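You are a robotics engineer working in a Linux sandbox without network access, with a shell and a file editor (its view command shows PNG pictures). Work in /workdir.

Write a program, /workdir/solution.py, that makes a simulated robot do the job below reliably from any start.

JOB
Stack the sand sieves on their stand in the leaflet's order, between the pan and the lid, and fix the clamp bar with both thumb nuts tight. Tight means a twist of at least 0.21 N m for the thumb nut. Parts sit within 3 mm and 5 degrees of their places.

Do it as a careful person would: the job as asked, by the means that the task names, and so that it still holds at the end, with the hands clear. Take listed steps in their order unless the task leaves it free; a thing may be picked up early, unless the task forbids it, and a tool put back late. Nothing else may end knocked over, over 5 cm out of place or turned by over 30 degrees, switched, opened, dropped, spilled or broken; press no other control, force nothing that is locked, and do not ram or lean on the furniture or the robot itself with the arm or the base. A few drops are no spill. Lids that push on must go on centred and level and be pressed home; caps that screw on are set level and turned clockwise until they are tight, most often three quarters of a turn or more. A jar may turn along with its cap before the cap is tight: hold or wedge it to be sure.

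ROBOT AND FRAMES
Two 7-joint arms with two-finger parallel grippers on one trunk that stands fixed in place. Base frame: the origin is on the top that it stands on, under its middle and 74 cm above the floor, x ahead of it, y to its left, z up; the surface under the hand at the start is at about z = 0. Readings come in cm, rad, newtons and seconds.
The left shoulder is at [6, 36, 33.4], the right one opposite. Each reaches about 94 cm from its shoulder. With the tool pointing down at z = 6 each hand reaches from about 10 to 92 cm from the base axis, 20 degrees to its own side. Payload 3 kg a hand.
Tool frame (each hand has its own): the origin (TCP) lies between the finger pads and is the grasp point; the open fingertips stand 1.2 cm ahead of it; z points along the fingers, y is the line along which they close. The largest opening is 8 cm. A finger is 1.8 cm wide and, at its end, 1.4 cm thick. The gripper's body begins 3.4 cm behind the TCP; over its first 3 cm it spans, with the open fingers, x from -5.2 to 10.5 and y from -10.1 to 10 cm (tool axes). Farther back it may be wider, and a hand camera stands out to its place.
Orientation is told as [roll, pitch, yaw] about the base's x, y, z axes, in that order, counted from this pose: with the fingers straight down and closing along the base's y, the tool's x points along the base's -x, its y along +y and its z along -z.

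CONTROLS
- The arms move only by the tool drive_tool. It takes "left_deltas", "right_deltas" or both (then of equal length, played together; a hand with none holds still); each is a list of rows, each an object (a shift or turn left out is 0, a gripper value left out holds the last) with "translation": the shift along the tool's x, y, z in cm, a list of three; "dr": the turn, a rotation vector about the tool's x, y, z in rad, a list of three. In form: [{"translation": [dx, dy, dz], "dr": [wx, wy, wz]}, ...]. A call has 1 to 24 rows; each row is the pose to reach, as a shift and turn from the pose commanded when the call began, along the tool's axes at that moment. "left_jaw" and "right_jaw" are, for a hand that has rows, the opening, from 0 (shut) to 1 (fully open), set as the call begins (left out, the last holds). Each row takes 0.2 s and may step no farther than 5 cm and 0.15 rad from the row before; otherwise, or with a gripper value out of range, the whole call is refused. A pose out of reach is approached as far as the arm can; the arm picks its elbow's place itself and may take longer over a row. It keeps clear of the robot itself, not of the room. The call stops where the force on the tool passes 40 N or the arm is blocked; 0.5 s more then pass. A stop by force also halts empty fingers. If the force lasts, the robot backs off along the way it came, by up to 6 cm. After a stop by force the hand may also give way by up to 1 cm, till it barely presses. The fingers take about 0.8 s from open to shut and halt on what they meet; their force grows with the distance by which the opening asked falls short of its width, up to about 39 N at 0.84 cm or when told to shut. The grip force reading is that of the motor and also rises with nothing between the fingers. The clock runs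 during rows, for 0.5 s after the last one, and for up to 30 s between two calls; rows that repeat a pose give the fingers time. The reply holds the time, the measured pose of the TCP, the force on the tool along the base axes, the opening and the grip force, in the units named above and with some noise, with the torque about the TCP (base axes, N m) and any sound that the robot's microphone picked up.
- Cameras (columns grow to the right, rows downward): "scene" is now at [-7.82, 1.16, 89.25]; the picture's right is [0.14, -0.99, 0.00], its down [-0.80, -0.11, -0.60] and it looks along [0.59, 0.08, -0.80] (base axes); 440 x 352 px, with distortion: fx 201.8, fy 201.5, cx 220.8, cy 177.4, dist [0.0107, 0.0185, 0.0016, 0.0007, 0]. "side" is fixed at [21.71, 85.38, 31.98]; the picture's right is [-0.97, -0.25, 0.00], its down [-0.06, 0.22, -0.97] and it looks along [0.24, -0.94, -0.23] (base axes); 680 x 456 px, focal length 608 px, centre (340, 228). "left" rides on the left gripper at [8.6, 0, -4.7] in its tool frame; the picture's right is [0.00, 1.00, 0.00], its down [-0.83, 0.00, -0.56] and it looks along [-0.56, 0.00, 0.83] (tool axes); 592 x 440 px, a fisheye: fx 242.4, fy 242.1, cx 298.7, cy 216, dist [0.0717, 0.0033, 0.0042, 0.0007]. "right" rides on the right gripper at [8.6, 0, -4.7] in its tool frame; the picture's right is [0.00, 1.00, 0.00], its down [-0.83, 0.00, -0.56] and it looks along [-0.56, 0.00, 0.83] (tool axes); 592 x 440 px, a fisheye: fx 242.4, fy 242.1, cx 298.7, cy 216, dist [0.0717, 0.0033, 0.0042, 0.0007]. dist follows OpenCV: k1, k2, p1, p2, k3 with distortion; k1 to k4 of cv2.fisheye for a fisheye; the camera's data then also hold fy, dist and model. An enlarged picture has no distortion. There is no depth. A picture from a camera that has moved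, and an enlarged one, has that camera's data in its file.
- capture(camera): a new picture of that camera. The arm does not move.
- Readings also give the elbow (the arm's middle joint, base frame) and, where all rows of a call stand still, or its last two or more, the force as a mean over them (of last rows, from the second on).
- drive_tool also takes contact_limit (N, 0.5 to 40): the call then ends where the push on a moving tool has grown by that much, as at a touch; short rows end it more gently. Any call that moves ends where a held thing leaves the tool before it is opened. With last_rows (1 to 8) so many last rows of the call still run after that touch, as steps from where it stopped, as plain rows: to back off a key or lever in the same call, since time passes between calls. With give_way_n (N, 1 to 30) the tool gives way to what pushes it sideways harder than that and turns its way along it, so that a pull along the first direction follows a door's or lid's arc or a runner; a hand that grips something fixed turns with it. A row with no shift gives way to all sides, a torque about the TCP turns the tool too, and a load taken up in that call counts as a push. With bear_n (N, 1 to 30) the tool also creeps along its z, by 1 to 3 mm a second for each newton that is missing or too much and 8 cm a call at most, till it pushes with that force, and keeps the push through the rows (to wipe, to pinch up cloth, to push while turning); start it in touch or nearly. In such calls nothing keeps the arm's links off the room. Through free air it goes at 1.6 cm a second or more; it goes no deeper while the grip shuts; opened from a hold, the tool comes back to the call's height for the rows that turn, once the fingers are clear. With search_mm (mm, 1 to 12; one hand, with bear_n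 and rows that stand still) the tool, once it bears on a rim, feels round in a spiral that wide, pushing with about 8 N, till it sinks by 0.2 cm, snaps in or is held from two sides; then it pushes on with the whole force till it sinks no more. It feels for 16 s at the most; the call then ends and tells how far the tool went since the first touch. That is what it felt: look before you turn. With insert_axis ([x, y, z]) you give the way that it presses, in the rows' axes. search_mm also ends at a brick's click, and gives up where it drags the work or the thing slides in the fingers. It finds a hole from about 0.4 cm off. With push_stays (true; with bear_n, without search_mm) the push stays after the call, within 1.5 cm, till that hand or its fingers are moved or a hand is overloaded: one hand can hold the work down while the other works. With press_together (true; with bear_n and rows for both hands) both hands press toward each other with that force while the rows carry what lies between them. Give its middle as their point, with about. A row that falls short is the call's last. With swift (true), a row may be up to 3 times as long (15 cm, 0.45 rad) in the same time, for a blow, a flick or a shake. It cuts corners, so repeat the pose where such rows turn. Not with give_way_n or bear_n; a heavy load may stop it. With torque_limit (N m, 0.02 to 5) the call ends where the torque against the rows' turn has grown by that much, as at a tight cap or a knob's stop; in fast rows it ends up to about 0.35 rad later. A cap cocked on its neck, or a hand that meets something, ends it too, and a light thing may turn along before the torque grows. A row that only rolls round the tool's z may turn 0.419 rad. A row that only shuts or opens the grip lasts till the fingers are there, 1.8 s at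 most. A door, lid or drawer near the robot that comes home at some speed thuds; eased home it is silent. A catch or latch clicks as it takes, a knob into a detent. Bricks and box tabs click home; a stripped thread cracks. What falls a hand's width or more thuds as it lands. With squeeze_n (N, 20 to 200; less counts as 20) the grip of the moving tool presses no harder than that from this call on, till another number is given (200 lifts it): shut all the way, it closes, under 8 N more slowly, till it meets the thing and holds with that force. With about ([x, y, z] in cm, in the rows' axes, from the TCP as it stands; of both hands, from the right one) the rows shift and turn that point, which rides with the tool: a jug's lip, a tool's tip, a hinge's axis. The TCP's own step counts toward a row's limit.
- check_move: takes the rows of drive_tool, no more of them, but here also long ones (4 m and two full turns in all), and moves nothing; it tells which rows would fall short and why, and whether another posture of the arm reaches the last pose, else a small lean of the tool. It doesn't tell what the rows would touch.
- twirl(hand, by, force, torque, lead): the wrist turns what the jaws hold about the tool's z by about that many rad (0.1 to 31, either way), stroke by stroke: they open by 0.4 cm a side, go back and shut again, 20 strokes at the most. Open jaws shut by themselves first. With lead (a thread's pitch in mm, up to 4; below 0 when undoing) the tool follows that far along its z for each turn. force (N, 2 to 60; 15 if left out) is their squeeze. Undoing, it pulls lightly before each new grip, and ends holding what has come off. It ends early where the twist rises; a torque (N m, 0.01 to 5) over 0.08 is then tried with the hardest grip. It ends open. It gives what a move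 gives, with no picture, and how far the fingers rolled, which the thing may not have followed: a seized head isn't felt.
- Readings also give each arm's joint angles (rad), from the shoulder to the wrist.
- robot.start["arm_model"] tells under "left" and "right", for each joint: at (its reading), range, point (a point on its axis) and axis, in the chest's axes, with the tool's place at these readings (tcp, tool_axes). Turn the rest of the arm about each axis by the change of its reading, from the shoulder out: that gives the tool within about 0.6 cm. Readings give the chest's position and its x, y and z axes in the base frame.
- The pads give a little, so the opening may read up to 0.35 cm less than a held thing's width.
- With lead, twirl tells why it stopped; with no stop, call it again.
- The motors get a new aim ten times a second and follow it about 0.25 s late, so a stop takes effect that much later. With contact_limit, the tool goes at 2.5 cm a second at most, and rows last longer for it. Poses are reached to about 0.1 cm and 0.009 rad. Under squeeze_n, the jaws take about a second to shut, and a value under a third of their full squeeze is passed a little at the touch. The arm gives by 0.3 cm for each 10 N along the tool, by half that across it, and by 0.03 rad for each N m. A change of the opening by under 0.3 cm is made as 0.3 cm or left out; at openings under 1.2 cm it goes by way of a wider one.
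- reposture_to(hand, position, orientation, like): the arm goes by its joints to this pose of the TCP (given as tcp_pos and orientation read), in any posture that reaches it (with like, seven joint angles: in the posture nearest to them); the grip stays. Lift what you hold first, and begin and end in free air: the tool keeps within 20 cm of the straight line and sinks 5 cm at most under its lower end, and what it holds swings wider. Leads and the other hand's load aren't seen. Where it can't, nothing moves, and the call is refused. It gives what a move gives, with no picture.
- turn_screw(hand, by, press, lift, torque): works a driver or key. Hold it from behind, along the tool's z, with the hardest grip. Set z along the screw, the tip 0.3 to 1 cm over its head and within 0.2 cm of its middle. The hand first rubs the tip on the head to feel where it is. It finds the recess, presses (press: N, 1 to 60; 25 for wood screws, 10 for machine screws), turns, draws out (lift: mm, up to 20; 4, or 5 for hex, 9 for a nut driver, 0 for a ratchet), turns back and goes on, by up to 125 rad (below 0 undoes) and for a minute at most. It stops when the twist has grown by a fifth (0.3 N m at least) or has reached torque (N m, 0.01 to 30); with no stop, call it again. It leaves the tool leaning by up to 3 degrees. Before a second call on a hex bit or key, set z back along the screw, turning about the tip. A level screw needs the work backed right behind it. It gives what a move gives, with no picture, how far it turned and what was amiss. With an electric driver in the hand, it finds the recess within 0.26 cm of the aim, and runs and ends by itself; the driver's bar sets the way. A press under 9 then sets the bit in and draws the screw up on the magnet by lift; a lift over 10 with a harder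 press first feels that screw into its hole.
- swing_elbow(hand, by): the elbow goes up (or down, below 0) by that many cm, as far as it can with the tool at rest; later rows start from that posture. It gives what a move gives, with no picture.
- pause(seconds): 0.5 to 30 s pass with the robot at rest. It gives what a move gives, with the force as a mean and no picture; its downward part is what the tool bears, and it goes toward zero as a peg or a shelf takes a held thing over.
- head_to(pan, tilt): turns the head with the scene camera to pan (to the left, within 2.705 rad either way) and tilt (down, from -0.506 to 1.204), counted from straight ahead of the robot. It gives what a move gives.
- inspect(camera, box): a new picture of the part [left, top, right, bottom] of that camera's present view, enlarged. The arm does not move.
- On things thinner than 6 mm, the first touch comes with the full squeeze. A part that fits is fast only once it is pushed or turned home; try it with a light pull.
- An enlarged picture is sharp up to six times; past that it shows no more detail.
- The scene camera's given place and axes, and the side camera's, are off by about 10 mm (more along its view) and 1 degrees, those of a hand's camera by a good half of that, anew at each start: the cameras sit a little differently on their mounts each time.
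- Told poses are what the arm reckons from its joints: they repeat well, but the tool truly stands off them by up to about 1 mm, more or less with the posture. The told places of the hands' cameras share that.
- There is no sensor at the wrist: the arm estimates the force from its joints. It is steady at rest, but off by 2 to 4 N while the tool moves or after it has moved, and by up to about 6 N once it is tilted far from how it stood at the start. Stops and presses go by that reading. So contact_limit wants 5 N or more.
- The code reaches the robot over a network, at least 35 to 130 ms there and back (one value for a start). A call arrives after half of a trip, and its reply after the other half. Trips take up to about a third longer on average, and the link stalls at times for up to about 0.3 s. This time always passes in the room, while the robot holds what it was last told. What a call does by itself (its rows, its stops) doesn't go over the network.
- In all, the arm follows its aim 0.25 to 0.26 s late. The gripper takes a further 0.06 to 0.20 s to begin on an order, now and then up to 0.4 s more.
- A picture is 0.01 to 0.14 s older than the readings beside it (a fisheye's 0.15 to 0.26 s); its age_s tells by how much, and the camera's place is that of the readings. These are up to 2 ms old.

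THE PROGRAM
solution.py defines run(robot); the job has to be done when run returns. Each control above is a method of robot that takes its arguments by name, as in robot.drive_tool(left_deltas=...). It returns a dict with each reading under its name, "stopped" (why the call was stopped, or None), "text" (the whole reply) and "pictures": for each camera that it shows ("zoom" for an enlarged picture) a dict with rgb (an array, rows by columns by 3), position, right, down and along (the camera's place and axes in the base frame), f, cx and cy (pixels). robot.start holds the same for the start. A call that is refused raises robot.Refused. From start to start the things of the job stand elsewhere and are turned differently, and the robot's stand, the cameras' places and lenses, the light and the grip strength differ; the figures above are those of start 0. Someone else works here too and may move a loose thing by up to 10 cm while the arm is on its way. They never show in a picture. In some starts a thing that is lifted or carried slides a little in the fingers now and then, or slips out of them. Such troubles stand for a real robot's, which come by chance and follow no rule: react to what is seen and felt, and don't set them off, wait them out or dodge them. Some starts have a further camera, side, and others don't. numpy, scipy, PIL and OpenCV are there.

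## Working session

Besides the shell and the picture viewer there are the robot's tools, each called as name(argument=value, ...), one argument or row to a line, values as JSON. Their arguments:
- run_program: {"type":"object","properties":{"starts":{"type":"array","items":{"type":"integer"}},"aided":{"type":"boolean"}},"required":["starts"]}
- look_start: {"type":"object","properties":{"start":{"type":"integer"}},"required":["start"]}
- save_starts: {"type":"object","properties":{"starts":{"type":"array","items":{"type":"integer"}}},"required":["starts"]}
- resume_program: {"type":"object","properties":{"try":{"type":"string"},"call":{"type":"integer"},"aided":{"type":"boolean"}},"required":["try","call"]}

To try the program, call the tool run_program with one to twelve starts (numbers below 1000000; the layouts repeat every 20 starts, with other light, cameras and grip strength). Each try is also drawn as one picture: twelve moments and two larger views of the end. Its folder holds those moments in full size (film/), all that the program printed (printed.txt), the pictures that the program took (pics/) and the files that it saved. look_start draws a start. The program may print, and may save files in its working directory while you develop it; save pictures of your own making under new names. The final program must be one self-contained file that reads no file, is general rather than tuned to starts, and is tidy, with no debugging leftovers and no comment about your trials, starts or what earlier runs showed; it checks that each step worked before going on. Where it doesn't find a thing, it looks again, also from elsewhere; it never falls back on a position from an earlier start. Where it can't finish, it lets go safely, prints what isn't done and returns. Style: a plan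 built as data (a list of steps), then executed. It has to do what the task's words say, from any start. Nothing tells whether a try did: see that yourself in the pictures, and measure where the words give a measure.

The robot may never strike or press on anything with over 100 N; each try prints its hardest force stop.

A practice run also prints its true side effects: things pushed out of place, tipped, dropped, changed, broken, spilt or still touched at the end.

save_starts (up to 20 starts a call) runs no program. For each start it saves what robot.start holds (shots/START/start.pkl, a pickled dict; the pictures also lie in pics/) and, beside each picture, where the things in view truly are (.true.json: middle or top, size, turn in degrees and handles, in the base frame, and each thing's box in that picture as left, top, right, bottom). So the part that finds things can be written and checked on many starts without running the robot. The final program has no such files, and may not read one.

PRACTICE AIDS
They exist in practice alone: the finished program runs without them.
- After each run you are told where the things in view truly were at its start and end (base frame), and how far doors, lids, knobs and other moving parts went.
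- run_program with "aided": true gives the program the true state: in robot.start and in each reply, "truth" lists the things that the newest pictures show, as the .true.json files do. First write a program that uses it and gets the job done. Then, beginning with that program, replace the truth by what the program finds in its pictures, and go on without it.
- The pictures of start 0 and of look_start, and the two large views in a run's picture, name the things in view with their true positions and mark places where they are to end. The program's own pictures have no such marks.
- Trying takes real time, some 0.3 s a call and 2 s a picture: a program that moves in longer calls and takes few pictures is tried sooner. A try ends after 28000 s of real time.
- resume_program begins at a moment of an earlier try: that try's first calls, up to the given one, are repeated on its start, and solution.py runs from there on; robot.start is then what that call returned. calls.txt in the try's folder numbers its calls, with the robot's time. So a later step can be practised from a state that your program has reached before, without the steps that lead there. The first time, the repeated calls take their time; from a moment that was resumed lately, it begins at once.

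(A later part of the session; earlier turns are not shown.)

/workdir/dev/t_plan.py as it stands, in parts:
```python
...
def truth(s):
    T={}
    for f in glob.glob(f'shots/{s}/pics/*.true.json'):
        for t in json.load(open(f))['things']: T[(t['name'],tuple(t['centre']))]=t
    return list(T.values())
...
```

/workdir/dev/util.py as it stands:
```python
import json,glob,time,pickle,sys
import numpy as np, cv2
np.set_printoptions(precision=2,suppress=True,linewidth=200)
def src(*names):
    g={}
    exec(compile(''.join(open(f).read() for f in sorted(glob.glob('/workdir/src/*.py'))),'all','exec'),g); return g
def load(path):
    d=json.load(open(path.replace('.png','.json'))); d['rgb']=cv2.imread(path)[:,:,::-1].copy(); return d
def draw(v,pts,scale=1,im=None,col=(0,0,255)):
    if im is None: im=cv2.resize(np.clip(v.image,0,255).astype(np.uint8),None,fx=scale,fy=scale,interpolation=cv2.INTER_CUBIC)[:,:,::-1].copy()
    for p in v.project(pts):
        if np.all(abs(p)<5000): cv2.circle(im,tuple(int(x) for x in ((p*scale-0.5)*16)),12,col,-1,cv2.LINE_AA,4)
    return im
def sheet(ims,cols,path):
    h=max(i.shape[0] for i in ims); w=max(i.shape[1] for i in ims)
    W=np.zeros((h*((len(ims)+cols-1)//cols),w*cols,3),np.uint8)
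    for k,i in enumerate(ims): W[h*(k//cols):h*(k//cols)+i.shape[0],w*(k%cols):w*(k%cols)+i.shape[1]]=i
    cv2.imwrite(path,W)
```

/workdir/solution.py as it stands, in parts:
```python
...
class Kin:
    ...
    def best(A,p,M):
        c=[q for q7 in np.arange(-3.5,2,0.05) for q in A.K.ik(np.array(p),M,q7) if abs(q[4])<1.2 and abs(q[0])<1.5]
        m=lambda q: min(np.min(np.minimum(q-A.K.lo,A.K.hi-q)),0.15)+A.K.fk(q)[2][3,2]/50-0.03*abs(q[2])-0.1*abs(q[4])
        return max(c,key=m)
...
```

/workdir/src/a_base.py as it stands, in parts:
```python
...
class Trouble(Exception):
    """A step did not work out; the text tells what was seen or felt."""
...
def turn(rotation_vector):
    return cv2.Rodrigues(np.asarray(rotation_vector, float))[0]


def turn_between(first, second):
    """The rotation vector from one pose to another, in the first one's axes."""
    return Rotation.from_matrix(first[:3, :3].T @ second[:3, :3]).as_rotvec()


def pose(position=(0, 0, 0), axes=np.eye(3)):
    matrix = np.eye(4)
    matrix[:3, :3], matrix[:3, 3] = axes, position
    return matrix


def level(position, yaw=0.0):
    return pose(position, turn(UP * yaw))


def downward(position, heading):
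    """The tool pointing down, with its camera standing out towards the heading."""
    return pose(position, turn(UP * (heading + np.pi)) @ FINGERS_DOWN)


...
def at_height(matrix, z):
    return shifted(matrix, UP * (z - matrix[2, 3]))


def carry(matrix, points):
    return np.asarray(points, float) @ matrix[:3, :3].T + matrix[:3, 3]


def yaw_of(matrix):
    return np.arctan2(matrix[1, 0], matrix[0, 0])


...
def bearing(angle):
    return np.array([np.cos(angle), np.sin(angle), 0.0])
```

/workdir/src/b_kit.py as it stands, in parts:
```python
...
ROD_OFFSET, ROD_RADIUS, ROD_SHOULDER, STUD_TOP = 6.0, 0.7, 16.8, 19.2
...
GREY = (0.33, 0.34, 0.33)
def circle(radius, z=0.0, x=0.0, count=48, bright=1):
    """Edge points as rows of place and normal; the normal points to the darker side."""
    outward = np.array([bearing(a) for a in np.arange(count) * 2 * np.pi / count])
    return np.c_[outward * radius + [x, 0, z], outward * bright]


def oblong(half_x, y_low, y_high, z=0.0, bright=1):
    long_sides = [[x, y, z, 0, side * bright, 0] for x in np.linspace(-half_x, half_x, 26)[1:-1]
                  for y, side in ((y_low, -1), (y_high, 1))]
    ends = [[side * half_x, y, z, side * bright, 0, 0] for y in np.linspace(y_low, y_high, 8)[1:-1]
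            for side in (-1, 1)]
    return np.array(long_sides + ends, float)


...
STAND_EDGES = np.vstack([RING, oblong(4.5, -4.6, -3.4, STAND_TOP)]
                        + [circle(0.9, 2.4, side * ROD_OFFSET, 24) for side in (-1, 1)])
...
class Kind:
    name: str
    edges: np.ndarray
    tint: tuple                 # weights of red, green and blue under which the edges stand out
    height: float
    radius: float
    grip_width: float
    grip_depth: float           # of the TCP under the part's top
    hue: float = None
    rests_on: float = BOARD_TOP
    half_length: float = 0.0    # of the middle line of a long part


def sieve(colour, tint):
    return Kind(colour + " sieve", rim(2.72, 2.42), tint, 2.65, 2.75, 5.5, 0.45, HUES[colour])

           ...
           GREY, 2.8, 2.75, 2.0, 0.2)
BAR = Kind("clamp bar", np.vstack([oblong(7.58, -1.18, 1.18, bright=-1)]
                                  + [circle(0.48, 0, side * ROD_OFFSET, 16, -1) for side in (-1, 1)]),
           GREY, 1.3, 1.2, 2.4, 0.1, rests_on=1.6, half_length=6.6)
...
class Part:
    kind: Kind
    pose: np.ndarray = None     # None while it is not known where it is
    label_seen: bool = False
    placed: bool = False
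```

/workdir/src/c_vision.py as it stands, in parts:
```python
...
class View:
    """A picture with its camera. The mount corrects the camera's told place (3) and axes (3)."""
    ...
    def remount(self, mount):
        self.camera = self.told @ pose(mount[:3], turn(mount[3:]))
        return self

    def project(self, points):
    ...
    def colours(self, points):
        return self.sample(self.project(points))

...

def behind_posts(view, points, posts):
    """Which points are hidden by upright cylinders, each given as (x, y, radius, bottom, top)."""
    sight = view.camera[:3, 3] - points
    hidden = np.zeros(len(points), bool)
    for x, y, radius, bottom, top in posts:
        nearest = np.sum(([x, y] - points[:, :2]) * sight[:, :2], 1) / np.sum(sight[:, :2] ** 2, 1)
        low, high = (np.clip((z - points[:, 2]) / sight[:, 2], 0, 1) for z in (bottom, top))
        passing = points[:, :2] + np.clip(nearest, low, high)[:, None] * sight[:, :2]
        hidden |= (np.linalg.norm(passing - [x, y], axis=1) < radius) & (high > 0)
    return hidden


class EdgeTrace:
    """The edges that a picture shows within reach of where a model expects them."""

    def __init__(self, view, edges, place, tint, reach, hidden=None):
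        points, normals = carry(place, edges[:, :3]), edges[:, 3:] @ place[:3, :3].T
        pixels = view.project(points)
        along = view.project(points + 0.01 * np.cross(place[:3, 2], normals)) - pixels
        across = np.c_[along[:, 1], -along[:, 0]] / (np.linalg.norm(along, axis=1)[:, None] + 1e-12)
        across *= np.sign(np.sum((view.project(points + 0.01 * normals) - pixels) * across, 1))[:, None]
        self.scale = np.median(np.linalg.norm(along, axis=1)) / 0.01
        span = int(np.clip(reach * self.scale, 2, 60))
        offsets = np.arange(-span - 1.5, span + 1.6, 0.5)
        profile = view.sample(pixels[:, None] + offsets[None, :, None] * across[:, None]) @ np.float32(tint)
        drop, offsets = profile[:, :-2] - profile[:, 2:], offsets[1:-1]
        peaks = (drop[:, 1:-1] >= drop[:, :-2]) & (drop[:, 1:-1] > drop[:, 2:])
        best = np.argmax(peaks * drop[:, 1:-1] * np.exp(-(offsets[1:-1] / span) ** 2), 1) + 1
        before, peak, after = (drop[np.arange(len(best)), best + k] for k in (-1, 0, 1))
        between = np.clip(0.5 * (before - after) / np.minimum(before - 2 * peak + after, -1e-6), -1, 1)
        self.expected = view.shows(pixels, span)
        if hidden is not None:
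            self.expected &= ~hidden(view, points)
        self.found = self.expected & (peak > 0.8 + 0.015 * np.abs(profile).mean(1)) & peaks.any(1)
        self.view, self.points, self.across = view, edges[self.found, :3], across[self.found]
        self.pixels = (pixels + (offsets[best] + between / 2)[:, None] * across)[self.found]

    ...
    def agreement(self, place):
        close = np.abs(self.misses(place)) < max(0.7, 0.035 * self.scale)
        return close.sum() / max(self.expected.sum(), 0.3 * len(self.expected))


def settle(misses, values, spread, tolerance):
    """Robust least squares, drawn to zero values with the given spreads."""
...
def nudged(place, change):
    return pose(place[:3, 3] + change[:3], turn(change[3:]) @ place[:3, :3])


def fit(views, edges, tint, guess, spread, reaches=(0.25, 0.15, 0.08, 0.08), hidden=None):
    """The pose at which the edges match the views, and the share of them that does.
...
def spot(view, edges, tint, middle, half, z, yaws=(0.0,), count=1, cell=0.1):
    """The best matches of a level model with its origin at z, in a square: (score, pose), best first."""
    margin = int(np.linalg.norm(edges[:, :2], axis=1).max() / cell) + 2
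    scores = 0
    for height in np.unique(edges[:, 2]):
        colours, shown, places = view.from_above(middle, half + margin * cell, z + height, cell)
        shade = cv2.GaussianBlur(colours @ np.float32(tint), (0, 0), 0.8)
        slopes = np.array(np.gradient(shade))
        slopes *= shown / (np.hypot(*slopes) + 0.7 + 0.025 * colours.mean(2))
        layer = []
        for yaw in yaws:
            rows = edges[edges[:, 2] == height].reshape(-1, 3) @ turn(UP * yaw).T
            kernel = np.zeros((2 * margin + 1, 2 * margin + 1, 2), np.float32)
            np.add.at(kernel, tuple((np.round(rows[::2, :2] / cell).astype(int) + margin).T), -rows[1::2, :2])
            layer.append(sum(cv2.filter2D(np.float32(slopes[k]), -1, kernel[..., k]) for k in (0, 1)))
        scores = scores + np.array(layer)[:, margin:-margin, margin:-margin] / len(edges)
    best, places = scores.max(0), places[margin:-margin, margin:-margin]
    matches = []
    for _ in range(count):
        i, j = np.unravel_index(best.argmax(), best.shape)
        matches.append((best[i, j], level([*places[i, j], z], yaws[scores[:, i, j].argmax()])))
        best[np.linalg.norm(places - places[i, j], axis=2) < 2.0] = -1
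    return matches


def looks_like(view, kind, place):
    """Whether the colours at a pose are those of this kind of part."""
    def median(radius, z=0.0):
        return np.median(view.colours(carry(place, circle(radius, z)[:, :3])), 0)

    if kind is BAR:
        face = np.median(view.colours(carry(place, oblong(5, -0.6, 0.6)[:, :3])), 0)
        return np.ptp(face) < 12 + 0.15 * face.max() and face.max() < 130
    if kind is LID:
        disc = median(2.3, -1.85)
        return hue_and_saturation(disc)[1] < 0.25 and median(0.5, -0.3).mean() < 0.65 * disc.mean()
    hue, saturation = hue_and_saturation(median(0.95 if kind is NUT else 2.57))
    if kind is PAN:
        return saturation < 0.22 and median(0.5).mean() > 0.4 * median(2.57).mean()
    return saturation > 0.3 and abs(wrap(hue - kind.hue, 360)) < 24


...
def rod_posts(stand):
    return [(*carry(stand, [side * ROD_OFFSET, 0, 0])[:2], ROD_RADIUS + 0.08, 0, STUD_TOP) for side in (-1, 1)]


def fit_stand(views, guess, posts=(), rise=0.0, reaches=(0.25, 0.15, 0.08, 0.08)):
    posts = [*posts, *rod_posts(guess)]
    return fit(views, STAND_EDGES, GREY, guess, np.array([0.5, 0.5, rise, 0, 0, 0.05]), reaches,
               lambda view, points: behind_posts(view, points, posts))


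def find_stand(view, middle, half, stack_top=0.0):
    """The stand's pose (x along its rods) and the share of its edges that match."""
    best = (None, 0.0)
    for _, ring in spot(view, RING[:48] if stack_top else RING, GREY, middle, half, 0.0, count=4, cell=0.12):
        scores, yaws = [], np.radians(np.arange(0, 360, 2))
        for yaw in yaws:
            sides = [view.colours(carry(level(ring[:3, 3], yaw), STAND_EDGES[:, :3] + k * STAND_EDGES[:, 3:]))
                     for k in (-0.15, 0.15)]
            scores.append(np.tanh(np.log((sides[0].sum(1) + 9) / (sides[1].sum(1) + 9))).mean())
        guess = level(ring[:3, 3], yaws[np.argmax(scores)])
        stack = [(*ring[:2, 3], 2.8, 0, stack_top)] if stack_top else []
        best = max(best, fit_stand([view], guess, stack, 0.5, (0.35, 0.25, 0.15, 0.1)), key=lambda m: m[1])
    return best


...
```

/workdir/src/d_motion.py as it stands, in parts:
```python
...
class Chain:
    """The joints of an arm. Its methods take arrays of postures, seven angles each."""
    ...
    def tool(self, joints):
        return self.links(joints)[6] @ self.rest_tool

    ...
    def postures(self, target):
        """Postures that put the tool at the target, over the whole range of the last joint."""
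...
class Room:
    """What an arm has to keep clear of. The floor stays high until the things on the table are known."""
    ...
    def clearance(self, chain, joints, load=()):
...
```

```bash
cd /workdir && cat > dev/t_reach.py <<'E'
sys=__import__('sys'); sys.path.insert(0,'dev')
from util import *
globals().update(src())
st=pickle.load(open('shots/0/start.pkl','rb'))
C=Chain(st['arm_model']['right'],pose(st['chest position']))
for az in (55,0):
  print('az',az,'   ',' '.join('%5d'%r for r in range(18,36)))
  for z in (3,7,11,15,17,19,21,23,25,28,32,36):
    row=[]
    for r in range(18,36):
        p=np.array([6,-36,z])+r*bearing(np.radians(az)); best=(-1,None)
        for h in (0,2,4):
            Q=C.postures(downward(p,h))
            if len(Q):
                Q=Q[Room(-9).clearance(C,Q)>0.5]
            if len(Q):
                m=np.minimum(Q-C.low,C.high-Q)[:,:6].min(1); 
                if m.max()>best[0]: best=(m.max(),Q[m.argmax()])
        row.append('  -  ' if best[1] is None else '%s%.2f'%('F' if abs(best[1][4])>1.9 else 'n' if abs(best[1][4])<0.7 else 's',best[0]))
    print('z%2d     '%z,' '.join(row))
E
python3 dev/t_reach.py; python3 - <<'E'
import sys; sys.path.insert(0,'/workdir/dev')
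import os; os.chdir('/workdir')
from t_plan import *
for s in range(20):
    N={t['name']:t for t in truth(s)}; t=N['sieve stand']; c=np.array(t['centre'][:2]); d=bearing(np.radians(t['yaw']))[:2]*6
    print(s,'R',np.array([np.linalg.norm(c+k*d-[6,-36]) for k in(-1,0,1)]),'L',np.array([np.linalg.norm(c+k*d-[6,36]) for k in(-1,0,1)]),'nuts from L',np.array([np.linalg.norm(np.array(t['centre'][:2])-[6,36]) for t in truth(s) if t['name']=='thumb nut']))
E
```

```text
az 55        18    19    20    21    22    23    24    25    26    27    28    29    30    31    32    33    34    35
z 3      F0.18 F0.21 F0.23 F0.26 F0.29 F0.31 F0.34 F0.37 F0.38 F0.36 F0.34 F0.32 F0.30 F0.28 s0.27 s0.30 s0.33 s0.35
z 7      F0.16 F0.18 F0.21 F0.24 F0.26 F0.29 F0.29 F0.27 F0.26 F0.24 F0.23 F0.21 F0.20 s0.19 s0.22 s0.25 s0.28 s0.31
z11      F0.14 F0.17 F0.20 F0.19 F0.19 F0.18 F0.17 F0.16 F0.15 F0.14 F0.13 F0.11 s0.13 s0.16 s0.19 s0.22 s0.25 s0.28
z15      F0.07 F0.07 F0.07 F0.06 F0.06 F0.05 F0.05 F0.04 F0.04 s0.04 s0.06 s0.09 s0.13 s0.16 s0.20 s0.23 s0.26 s0.29
z17      F0.00 F0.00 F0.00 F0.00   -     -     -     -   s0.02 s0.05 s0.07 s0.09 s0.12 s0.17 s0.20 s0.23 s0.26 s0.29
z19        -     -     -     -     -     -     -   s0.01 s0.04 s0.06 s0.08 s0.10 s0.13 s0.18 s0.21 s0.24 s0.27 s0.30
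z21        -     -     -     -     -     -     -   s0.03 s0.06 s0.08 s0.10 s0.12 s0.14 s0.18 s0.23 s0.25 s0.28 s0.31
z23        -     -     -     -     -     -   s0.03 s0.05 s0.08 s0.10 s0.12 s0.14 s0.16 s0.22 s0.25 s0.27 s0.30 s0.33
z25        -     -     -     -   s0.01 s0.03 s0.06 s0.08 s0.11 s0.13 s0.15 s0.17 s0.19 s0.24 s0.26 s0.29 s0.32 s0.35
z28        -     -   s0.01 s0.04 s0.06 s0.08 s0.11 s0.13 s0.15 s0.18 s0.20 s0.22 s0.26 s0.28 s0.31 s0.33 s0.36 s0.38
z32      n0.06 n0.08 n0.10 s0.12 s0.14 s0.16 s0.18 s0.21 s0.23 s0.25 s0.27 s0.29 s0.32 s0.34 s0.37 s0.39 s0.41 s0.44
z36      n0.16 n0.18 n0.20 n0.21 n0.23 n0.25 n0.27 n0.29 s0.31 s0.33 s0.35 s0.37 s0.39 s0.42 s0.44 s0.46 s0.48 s0.51
az 0        18    19    20    21    22    23    24    25    26    27    28    29    30    31    32    33    34    35
z 3      F0.18 F0.21 F0.23 F0.26 F0.29 F0.31 F0.34 F0.37 F0.38 F0.36 F0.34 F0.32 F0.30 F0.28 s0.27 s0.30 s0.33 s0.35
z 7      F0.16 F0.18 F0.21 F0.24 F0.26 F0.29 F0.29 F0.27 F0.26 F0.24 F0.23 F0.21 F0.20 s0.18 s0.21 s0.24 s0.27 s0.30
z11      F0.14 F0.17 F0.20 F0.19 F0.19 F0.18 F0.17 F0.16 F0.15 F0.14 F0.13 F0.11 s0.11 s0.14 s0.17 s0.20 s0.23 s0.26
z15      F0.07 F0.07 F0.07 F0.06 F0.06 F0.05 F0.05 F0.04 F0.04 F0.03 s0.03 s0.06 s0.09 s0.12 s0.15 s0.19 s0.22 s0.25
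z17      F0.00 F0.00 F0.00 F0.00   -     -     -     -     -   s0.00 s0.03 s0.06 s0.10 s0.13 s0.16 s0.19 s0.22 s0.25
z19        -     -     -     -     -     -     -     -     -   s0.01 s0.04 s0.07 s0.10 s0.13 s0.16 s0.19 s0.22 s0.25
z21        -     -     -     -     -     -     -     -   s0.00 s0.03 s0.06 s0.09 s0.12 s0.14 s0.18 s0.21 s0.23 s0.26
z23        -     -     -     -     -     -     -     -   s0.02 s0.05 s0.08 s0.11 s0.13 s0.17 s0.19 s0.22 s0.25 s0.28
z25        -     -     -     -     -     -   s0.00 s0.03 s0.05 s0.08 s0.10 s0.13 s0.16 s0.19 s0.22 s0.24 s0.27 s0.30
z28        -     -     -     -   n0.02 n0.04 n0.06 n0.08 n0.10 n0.13 s0.15 s0.18 s0.20 s0.23 s0.26 s0.28 s0.31 s0.34
z32      n0.05 n0.06 n0.07 n0.09 n0.11 n0.13 n0.15 n0.17 n0.19 n0.21 n0.23 n0.25 n0.28 n0.30 n0.32 n0.35 s0.38 s0.40
z36      n0.15 n0.16 n0.18 n0.19 n0.21 n0.22 n0.24 n0.26 n0.28 n0.30 n0.32 n0.34 n0.36 n0.38 n0.41 n0.43 n0.45 n0.48
0 R [52.51 47.12 41.9 ] L [41.47 45.09 49.19] nuts from L [67.5  77.03]
1 R [38.72 32.73 26.74] L [45.01 48.36 52.18] nuts from L [75.39 83.74]
2 R [52.37 48.29 44.64] L [42.46 47.39 52.54] nuts from L [68.38 76.4 ]
3 R [52.43 47.36 42.54] L [39.61 43.89 48.54] nuts from L [62.52 71.06]
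4 R [45.92 41.58 37.69] L [47.16 52.04 57.13] nuts from L [75.15 81.13]
5 R [43.91 39.89 36.41] L [42.46 48.07 53.77] nuts from L [73.12 83.63]
6 R [50.7  48.01 45.96] L [40.7  46.49 52.33] nuts from L [67.89 76.74]
7 R [55.57 50.75 46.2 ] L [27.95 33.27 38.78] nuts from L [59.89 67.1 ]
8 R [41.29 46.87 52.55] L [40.54 39.9  40.16] nuts from L [60.99 70.  ]
9 R [45.1  41.27 38.  ] L [50.68 55.68 60.86] nuts from L [75.1  82.56]
10 R [38.67 41.64 45.21] L [45.5  39.51 33.51] nuts from L [63.06 71.67]
11 R [49.47 44.02 38.74] L [41.75 45.63 49.93] nuts from L [64.9  73.49]
12 R [51.88 46.86 42.1 ] L [39.6  44.01 48.76] nuts from L [68.43 76.41]
13 R [39.61 34.42 29.54] L [41.91 47.29 52.8 ] nuts from L [66.17 74.69]
14 R [53.5  49.84 46.66] L [40.53 45.77 51.17] nuts from L [65.95 71.92]
15 R [48.03 42.82 37.85] L [42.7  46.99 51.62] nuts from L [67.71 75.13]
16 R [45.51 41.72 38.5 ] L [46.4  51.73 57.2 ] nuts from L [72.46 80.62]
17 R [42.84 37.4  32.17] L [44.54 48.91 53.61] nuts from L [71.52 76.67]
18 R [50.48 46.31 42.58] L [41.69 46.78 52.05] nuts from L [69.77 76.82]
19 R [53.57 47.85 42.21] L [32.18 36.2  40.72] nuts from L [61.1  68.73]
```

```bash
cd /workdir && python3 - <<'E'
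import sys; sys.path.insert(0,'dev')
from util import *
globals().update(src())
ims=[]
for s in (0,9,17):
    T=json.load(open(f'shots/{s}/pics/000_scene.true.json'))['things']; b=[t for t in T if t['name']=='clamp bar'][0]
    Z=sorted(glob.glob(f'runs/008_start{s}/pics/*_zoom.png'))[9:14]
    m=np.load(f'dev/mount_{s}R.npy')
    for f in Z:
        v=View(load(f),m)
        P=level(b['centre'][:2]+[2.9],np.radians(b['yaw']))
        x,y=np.meshgrid(np.arange(-10,10,0.05),np.arange(-4.5,4.5,0.05))
        c=v.colours(carry(P,np.dstack([x,y,0*x])))
        ims.append((255*(np.clip(c,0,255)/255)**0.6).astype(np.uint8)[:,:,::-1])
sheet([ims[i+5*j] for i in range(5) for j in range(3)],3,'view/m.png')
E
```

```text
(no output)
```

View /workdir/view/m.png

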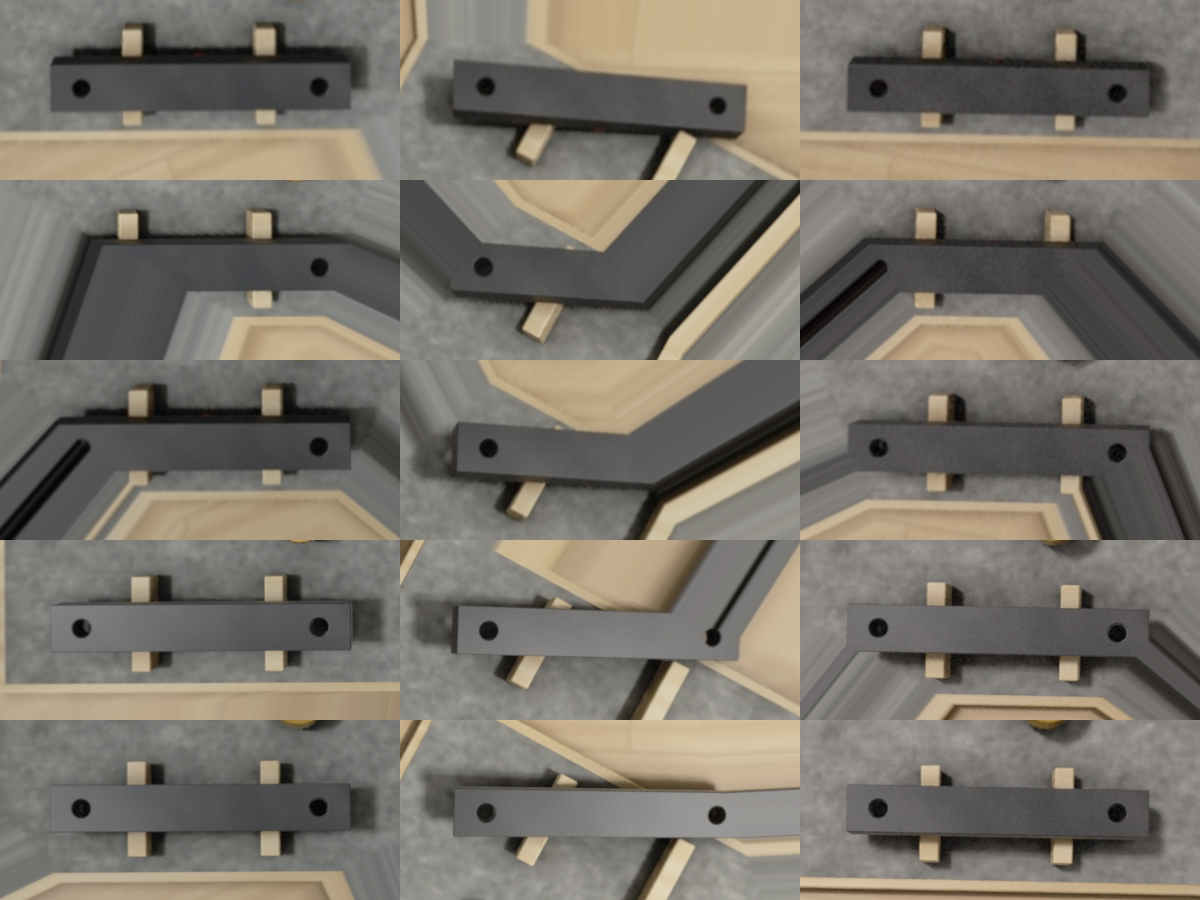

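```bash
cd /workdir && python3 - <<'E'
import re
p='src/b_kit.py'; s=open(p).read()
s=s.replace('''    """Edge points as rows of place and normal; the normal points to the darker side."""
    outward = np.array([bearing(a) for a in np.arange(count) * 2 * np.pi / count])
    return np.c_[outward * radius + [x, 0, z], outward * bright]
''','''    """Edge points as rows of place, outward normal and contrast (1: brighter within, -1: darker, 0: either)."""
    outward = np.array([bearing(a) for a in np.arange(count) * 2 * np.pi / count])
    return np.c_[outward * radius + [x, 0, z], outward, np.full(count, bright)]
''')
s=s.replace('''    long_sides = [[x, y, z, 0, side * bright, 0] for''','''    long_sides = [[x, y, z, 0, side, 0, bright] for''')
s=s.replace('''[[side * half_x, y, z, side * bright, 0, 0] for''','''[[side * half_x, y, z, side, 0, 0, bright] for''')
s=s.replace('''oblong(7.58, -1.18, 1.18, bright=-1)]
                                  + [circle(0.48, 0, side * ROD_OFFSET, 16, -1)''','''oblong(7.58, -1.18, 1.18, bright=0)]
                                  + [circle(0.48, 0, side * ROD_OFFSET, 28, -1)''')
s=s.replace('''    label_seen: bool = False
''','''    label_seen: bool = False    # then the pose's y axis passes through the labels
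    in_hand: np.ndarray = None  # its pose in the tool's frame while it is held
''')
open(p,'w').write(s)
p='src/c_vision.py'; s=open(p).read()
s=s.replace("edges[:, 3:] @ place[:3, :3].T","edges[:, 3:6] @ place[:3, :3].T")
s=s.replace('''        drop, offsets = profile[:, :-2] - profile[:, 2:], offsets[1:-1]
''','''        drop, offsets = profile[:, :-2] - profile[:, 2:], offsets[1:-1]
        drop = np.where(edges[:, 6:] == 0, np.abs(drop), drop * edges[:, 6:])
''')
s=s.replace('''    margin = int(np.linalg.norm(edges[:, :2], axis=1).max() / cell) + 2
''','''    edges = edges[edges[:, 6] != 0]
    margin = int(np.linalg.norm(edges[:, :2], axis=1).max() / cell) + 2
''')
s=s.replace('''            rows = edges[edges[:, 2] == height].reshape(-1, 3) @ turn(UP * yaw).T
            kernel = np.zeros((2 * margin + 1, 2 * margin + 1, 2), np.float32)
            np.add.at(kernel, tuple((np.round(rows[::2, :2] / cell).astype(int) + margin).T), -rows[1::2, :2])
''','''            rows, turned = edges[edges[:, 2] == height], turn(UP * yaw)[:2, :2].T
            kernel = np.zeros((2 * margin + 1, 2 * margin + 1, 2), np.float32)
            cells = np.round(rows[:, :2] @ turned / cell).astype(int) + margin
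            np.add.at(kernel, tuple(cells.T), -rows[:, 6:] * rows[:, 3:5] @ turned)
''')
s=s.replace("k * STAND_EDGES[:, 3:]))","k * STAND_EDGES[:, 3:6] * STAND_EDGES[:, 6:]))")
s=s.replace("return np.ptp(face) < 12 + 0.15 * face.max() and face.max() < 130","return np.ptp(face) < 12 + 0.15 * face.max() and face.max() < 170")
open(p,'w').write(s)
E
cat > src/e_arm.py <<'E'
# ---------------------------------------------------------------- the arms


class Arm:
    """An arm with its hand camera. aim is the pose last commanded, tool the one last read."""

    def __init__(self, robot, side):
        start = robot.start
        self.robot, self.side, self.sign = robot, side, 1 if side == "left" else -1
        self.chain = Chain(start["arm_model"][side], pose(start["chest position"], np.array(start["chest axes"]).T))
        self.read(start)
        self.aim, self.first_tool, self.lens = self.tool, self.tool, View(start["pictures"][side])
        self.mount = np.zeros(6)
        self.held = None
        self.way_out = []
        self.parked = self.at_rest = False

    def read(self, reply):
        def reading(name):
            return np.array(reply[f"{self.side}_{name}"])

        axes = Rotation.from_euler("xyz", reading("orientation")).as_matrix() @ FINGERS_DOWN
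        self.tool, self.joints = pose(reading("tcp_pos"), axes), reading("joint angles")
        self.opening, self.force = float(reading("opening")), reading("force")
        return reply

    def rows_to(self, target, step=3.0):
        shift, twist = carry(np.linalg.inv(self.aim), target[:3, 3]), turn_between(self.aim, target)
        count = int(np.clip(np.ceil(max(np.linalg.norm(shift) / step, np.linalg.norm(twist) / 0.12)), 1, 24))
        return {f"{self.side}_deltas": [{"translation": (shift * k / count).tolist(), "dr": (twist * k / count).tolist()}
                                        for k in range(1, count + 1)]}

    def can_drive(self, target):
        return "fall short" not in self.robot.check_move(**self.rows_to(target))["text"]

    def drive(self, target, step=3.0, **options):
        """Moves the tool straight to the target. Tells why it stopped early, if it did."""
        reply = self.read(self.robot.drive_tool(**self.rows_to(target, step), **options))
        self.parked = self.at_rest = False
        if "out of reach" in reply["text"] and np.linalg.norm((self.tool - target)[:3, 3]) > 0.3:
            self.aim = self.tool
            raise Trouble(f"the {self.side} arm fell short of {target[:3, 3].round(1)}")
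        self.aim = self.tool if reply["stopped"] else target
        return reply["stopped"]

    def glide(self, target, limit=10):
        """Moves the tool straight to the target, where nothing should be in the way."""
        stopped = self.drive(target, contact_limit=limit)
        if stopped:
            raise Trouble(f"the {self.side} hand stopped at {self.tool[:3, 3].round(1)}: {stopped}")

    def set_jaws(self, width, rows=4):
        still = [{"translation": [0, 0, 0]}] * rows
        self.read(self.robot.drive_tool(**{f"{self.side}_deltas": still, f"{self.side}_jaw": min(width / 8, 1.0)}))

    def swing(self, joints, target=None):
        """Goes by the joints to a posture, in pieces whose tool paths are nearly straight."""
        path = self.chain.tool(np.linspace(self.joints, joints, 9))[:, :3, 3]
        bow = np.linalg.norm(path - np.linspace(path[0], path[-1], 9), axis=1).max()
        if bow > 12 or path[:, 2].min() < path[[0, -1], 2].min() - 3:
            self.swing((self.joints + joints) / 2)
        target = self.chain.tool(joints) if target is None else target
        orientation = Rotation.from_matrix(target[:3, :3] @ FINGERS_DOWN).as_euler("xyz")
        reply = self.read(self.robot.reposture_to(hand=self.side, position=target[:3, 3].tolist(),
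                                                  orientation=orientation.tolist(), like=joints.tolist()))
        self.parked = self.at_rest = False
        self.aim = self.tool if reply["stopped"] else target
        if reply["stopped"]:
            raise Trouble(f"the {self.side} arm stopped at {self.tool[:3, 3].round(1)}: {reply['stopped']}")

    def load(self):
        """Spheres in the tool's frame that fill the part that is held."""
        return self.held.kind.spheres() if self.held else ()

    def look(self, middle=None, radius=None):
        """The camera's whole view, or an enlarged one of a level circle."""
        if not self.at_rest:
            self.read(self.robot.pause(seconds=0.5))
            self.at_rest = True
        if middle is None:
            return View(self.read(self.robot.capture(camera=self.side))["pictures"][self.side], self.mount)
        outline = np.vstack([circle(radius, z, count=16)[:, :3] for z in (-0.5, 0.5)]) + middle
        pixels = self.lens.remount(self.mount).project(carry(self.first_tool @ np.linalg.inv(self.tool), outline))
        corner = np.clip(pixels.min(0), 0, self.lens.size - 40)
        box = [*corner, *np.clip(pixels.max(0), corner + 40, self.lens.size)]
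        reply = self.read(self.robot.inspect(camera=self.side, box=[int(value) for value in box]))
        return View(reply["pictures"]["zoom"], self.mount)


def calibrate(views, stands):
    """The camera's mount that makes views of the stand agree, the stand's pose and the share of edges that match.

    stands holds the stand's pose as each view alone shows it.
    """
    first = at_height(stands[0], 0)

    def solved(values):
        for view in views:
            view.remount(values[:6])
        return nudged(first, [values[6], values[7], values[8], 0, 0, values[9]])

    def traces_at(places, reach):
        return [EdgeTrace(view, STAND_EDGES, place, GREY, reach, hiding(rod_posts(place)))
                for view, place in zip(views, places)]

    def misses(values):
        stand = solved(values)
        return np.concatenate([trace.misses(stand) for trace in traces])

    values, spread = np.zeros(10), np.array([0.8] * 3 + [0.02] * 3 + [3, 3, 0.05, 0.1])
    traces = traces_at(stands, 0.08)
    for tolerance in (20, 3, 0.7):
        values = settle(misses, values, spread, tolerance)
    traces = traces_at([solved(values)] * len(views), 0.08)
    values = settle(misses, values, spread, 0.7)
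    stand = solved(values)
    return values[:6], stand, min(trace.agreement(stand) for trace in traces)


E
python3 - <<'E'
p='/workdir/src/c_vision.py'; s=open(p).read()
old=s[s.index("def behind_posts"):s.index("class EdgeTrace")]
new='''def hiding(posts):
    """A test for which points a view can't see for upright cylinders, each given as (x, y, radius, bottom, top)."""
    def hidden(view, points):
        sight = view.camera[:3, 3] - points
        behind = np.zeros(len(points), bool)
        for x, y, radius, bottom, top in posts:
            nearest = np.sum(([x, y] - points[:, :2]) * sight[:, :2], 1) / np.sum(sight[:, :2] ** 2, 1)
            low, high = (np.clip((z - points[:, 2]) / sight[:, 2], 0, 1) for z in (bottom, top))
            passing = points[:, :2] + np.clip(nearest, low, high)[:, None] * sight[:, :2]
            behind |= (np.linalg.norm(passing - [x, y], axis=1) < radius) & (high > 0)
        return behind

    return hidden


'''
s=s.replace(old,new)
s=s.replace('''    posts = [*posts, *rod_posts(guess)]
    return fit(views, STAND_EDGES, GREY, guess, np.array([0.5, 0.5, rise, 0, 0, 0.05]), reaches,
               lambda view, points: behind_posts(view, points, posts))
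''','''    return fit(views, STAND_EDGES, GREY, guess, np.array([0.5, 0.5, rise, 0, 0, 0.05]), reaches,
               hiding([*posts, *rod_posts(guess)]))
''')
open(p,'w').write(s)
p='/workdir/src/b_kit.py'; s=open(p).read()
s=s.replace('''    half_length: float = 0.0    # of the middle line of a long part
''','''    half_length: float = 0.0    # of the middle line of a long part

    def spheres(self):
        return [(x, 0, 0.3, max(self.radius, 1.5)) for x in {-self.half_length, 0, self.half_length}]
''')
open(p,'w').write(s)
E
cat > dev/t_cal.py <<'E'
sys=__import__('sys'); sys.path.insert(0,'dev')
from util import *
globals().update(src())
for s in (0,9,17):
    T=json.load(open(f'shots/{s}/pics/000_scene.true.json'))['things']; b=[t for t in T if t['name']=='sieve stand'][0]
    Z=sorted(glob.glob(f'runs/008_start{s}/pics/*_zoom.png'))
    for side,F in (('L',Z[5:9]),('R',Z[14:18])):
        t=time.time()
        V=[View(load(f)) for f in F]
        S=[find_stand(v,b['centre'][:2],4) for v in V]
        m,st,a=calibrate(V,[x[0] for x in S])
        print(s,side,np.array([x[1] for x in S]),m[:3],np.degrees(m[3:]),st[:3,3],b['centre'],np.degrees(yaw_of(st)),b['yaw'],a,time.time()-t)
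    m=np.load(f'dev/mount_{s}R.npy'); b=[t for t in T if t['name']=='clamp bar'][0]
    for f in sorted(glob.glob(f'runs/008_start{s}/pics/*_right.png'))[1:6]:
        v=View(load(f),m); t=time.time()
        c=spot(v,BAR.edges,BAR.tint,(35,-28),22,2.9,np.radians(np.arange(0,180,2)),4,0.15)
        print('  bar',[(round(float(a),2),round(float(np.linalg.norm(p[:2,3]-b['centre'][:2])),1)) for a,p in c],'%.1f'%(time.time()-t))
E
python3 dev/t_cal.py
```

```text
0 L [0.83 0.73 0.96 0.95] [0.29 0.28 1.01] [ 0.94 -0.78  2.62] [34.84  1.31 -0.02] [34.8, 1.3, 9.6] -102.30569501243878 -100.0 0.9408602150537635 0.654961109161377
0 R [0.93 0.93 0.97 0.98] [-0.14  0.36 -0.03] [ 0.88 -0.33  0.31] [34.75  1.34  0.  ] [34.8, 1.3, 9.6] -100.33535820932411 -100.0 0.9572192513368984 0.6727595329284668
  bar [(0.84, 0.1), (0.8, 3.2), (0.77, 4.4), (0.73, 10.4)] 1.4
  bar [(0.84, 0.1), (0.83, 3.0), (0.72, 10.4), (0.7, 7.7)] 1.1
  bar [(0.85, 0.1), (0.84, 3.6), (0.73, 8.7), (0.7, 11.9)] 1.1
  bar [(0.88, 0.1), (0.87, 3.6), (0.76, 12.0), (0.74, 8.9)] 1.1
  bar [(0.87, 0.1), (0.86, 3.0), (0.77, 9.9), (0.73, 7.3)] 1.2
9 L [0.98 0.99 0.98 0.97] [ 0.09 -0.38  1.15] [-0.31  2.05 -2.61] [37.82 -9.63  0.01] [37.8, -9.7, 9.6] -84.39563383545779 -87.0 0.9468085106382979 0.5329055786132812
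9 R [0.95 0.96 0.97 0.98] [ 0.15 -0.72  0.07] [ 0.35  0.34 -0.9 ] [37.8  -9.7   0.02] [37.8, -9.7, 9.6] -86.51963112934156 -87.0 0.9147286821705426 0.5817046165466309
  bar [(0.79, 0.3), (0.77, 6.1), (0.76, 6.2), (0.73, 24.3)] 1.0
  bar [(0.85, 0.3), (0.76, 6.0), (0.73, 6.0), (0.73, 4.6)] 1.1
  bar [(0.81, 5.6), (0.74, 3.5), (0.73, 6.1), (0.72, 0.9)] 1.1
  bar [(0.88, 5.5), (0.73, 11.1), (0.73, 7.0), (0.73, 3.9)] 1.0
  bar [(0.87, 5.5), (0.81, 10.2), (0.77, 0.1), (0.76, 11.6)] 1.1
17 L [0.94 0.99 0.98 0.96] [-0.14  0.19  0.44] [ 0.54 -0.78  0.51] [29.54 -6.96 -0.02] [29.5, -6.9, 9.6] -102.97533893669419 -102.0 0.9625668449197861 0.6285173892974854
17 R [0.97 0.97 0.99 0.99] [-0.36 -0.27 -0.18] [-0.13  0.76 -0.53] [29.54 -6.94  0.01] [29.5, -6.9, 9.6] -100.84246139866711 -102.0 0.9542857142857143 0.6231017112731934
  bar [(0.83, 0.1), (0.75, 3.2), (0.75, 9.9), (0.74, 10.7)] 1.1
  bar [(0.83, 0.1), (0.74, 4.1), (0.69, 11.0), (0.68, 3.3)] 1.1
  bar [(0.84, 0.1), (0.77, 9.7), (0.75, 3.2), (0.72, 10.6)] 1.1
  bar [(0.87, 0.1), (0.76, 3.0), (0.76, 9.2), (0.74, 11.9)] 1.1
  bar [(0.86, 0.1), (0.73, 3.3), (0.73, 10.4), (0.72, 8.1)] 1.1
```

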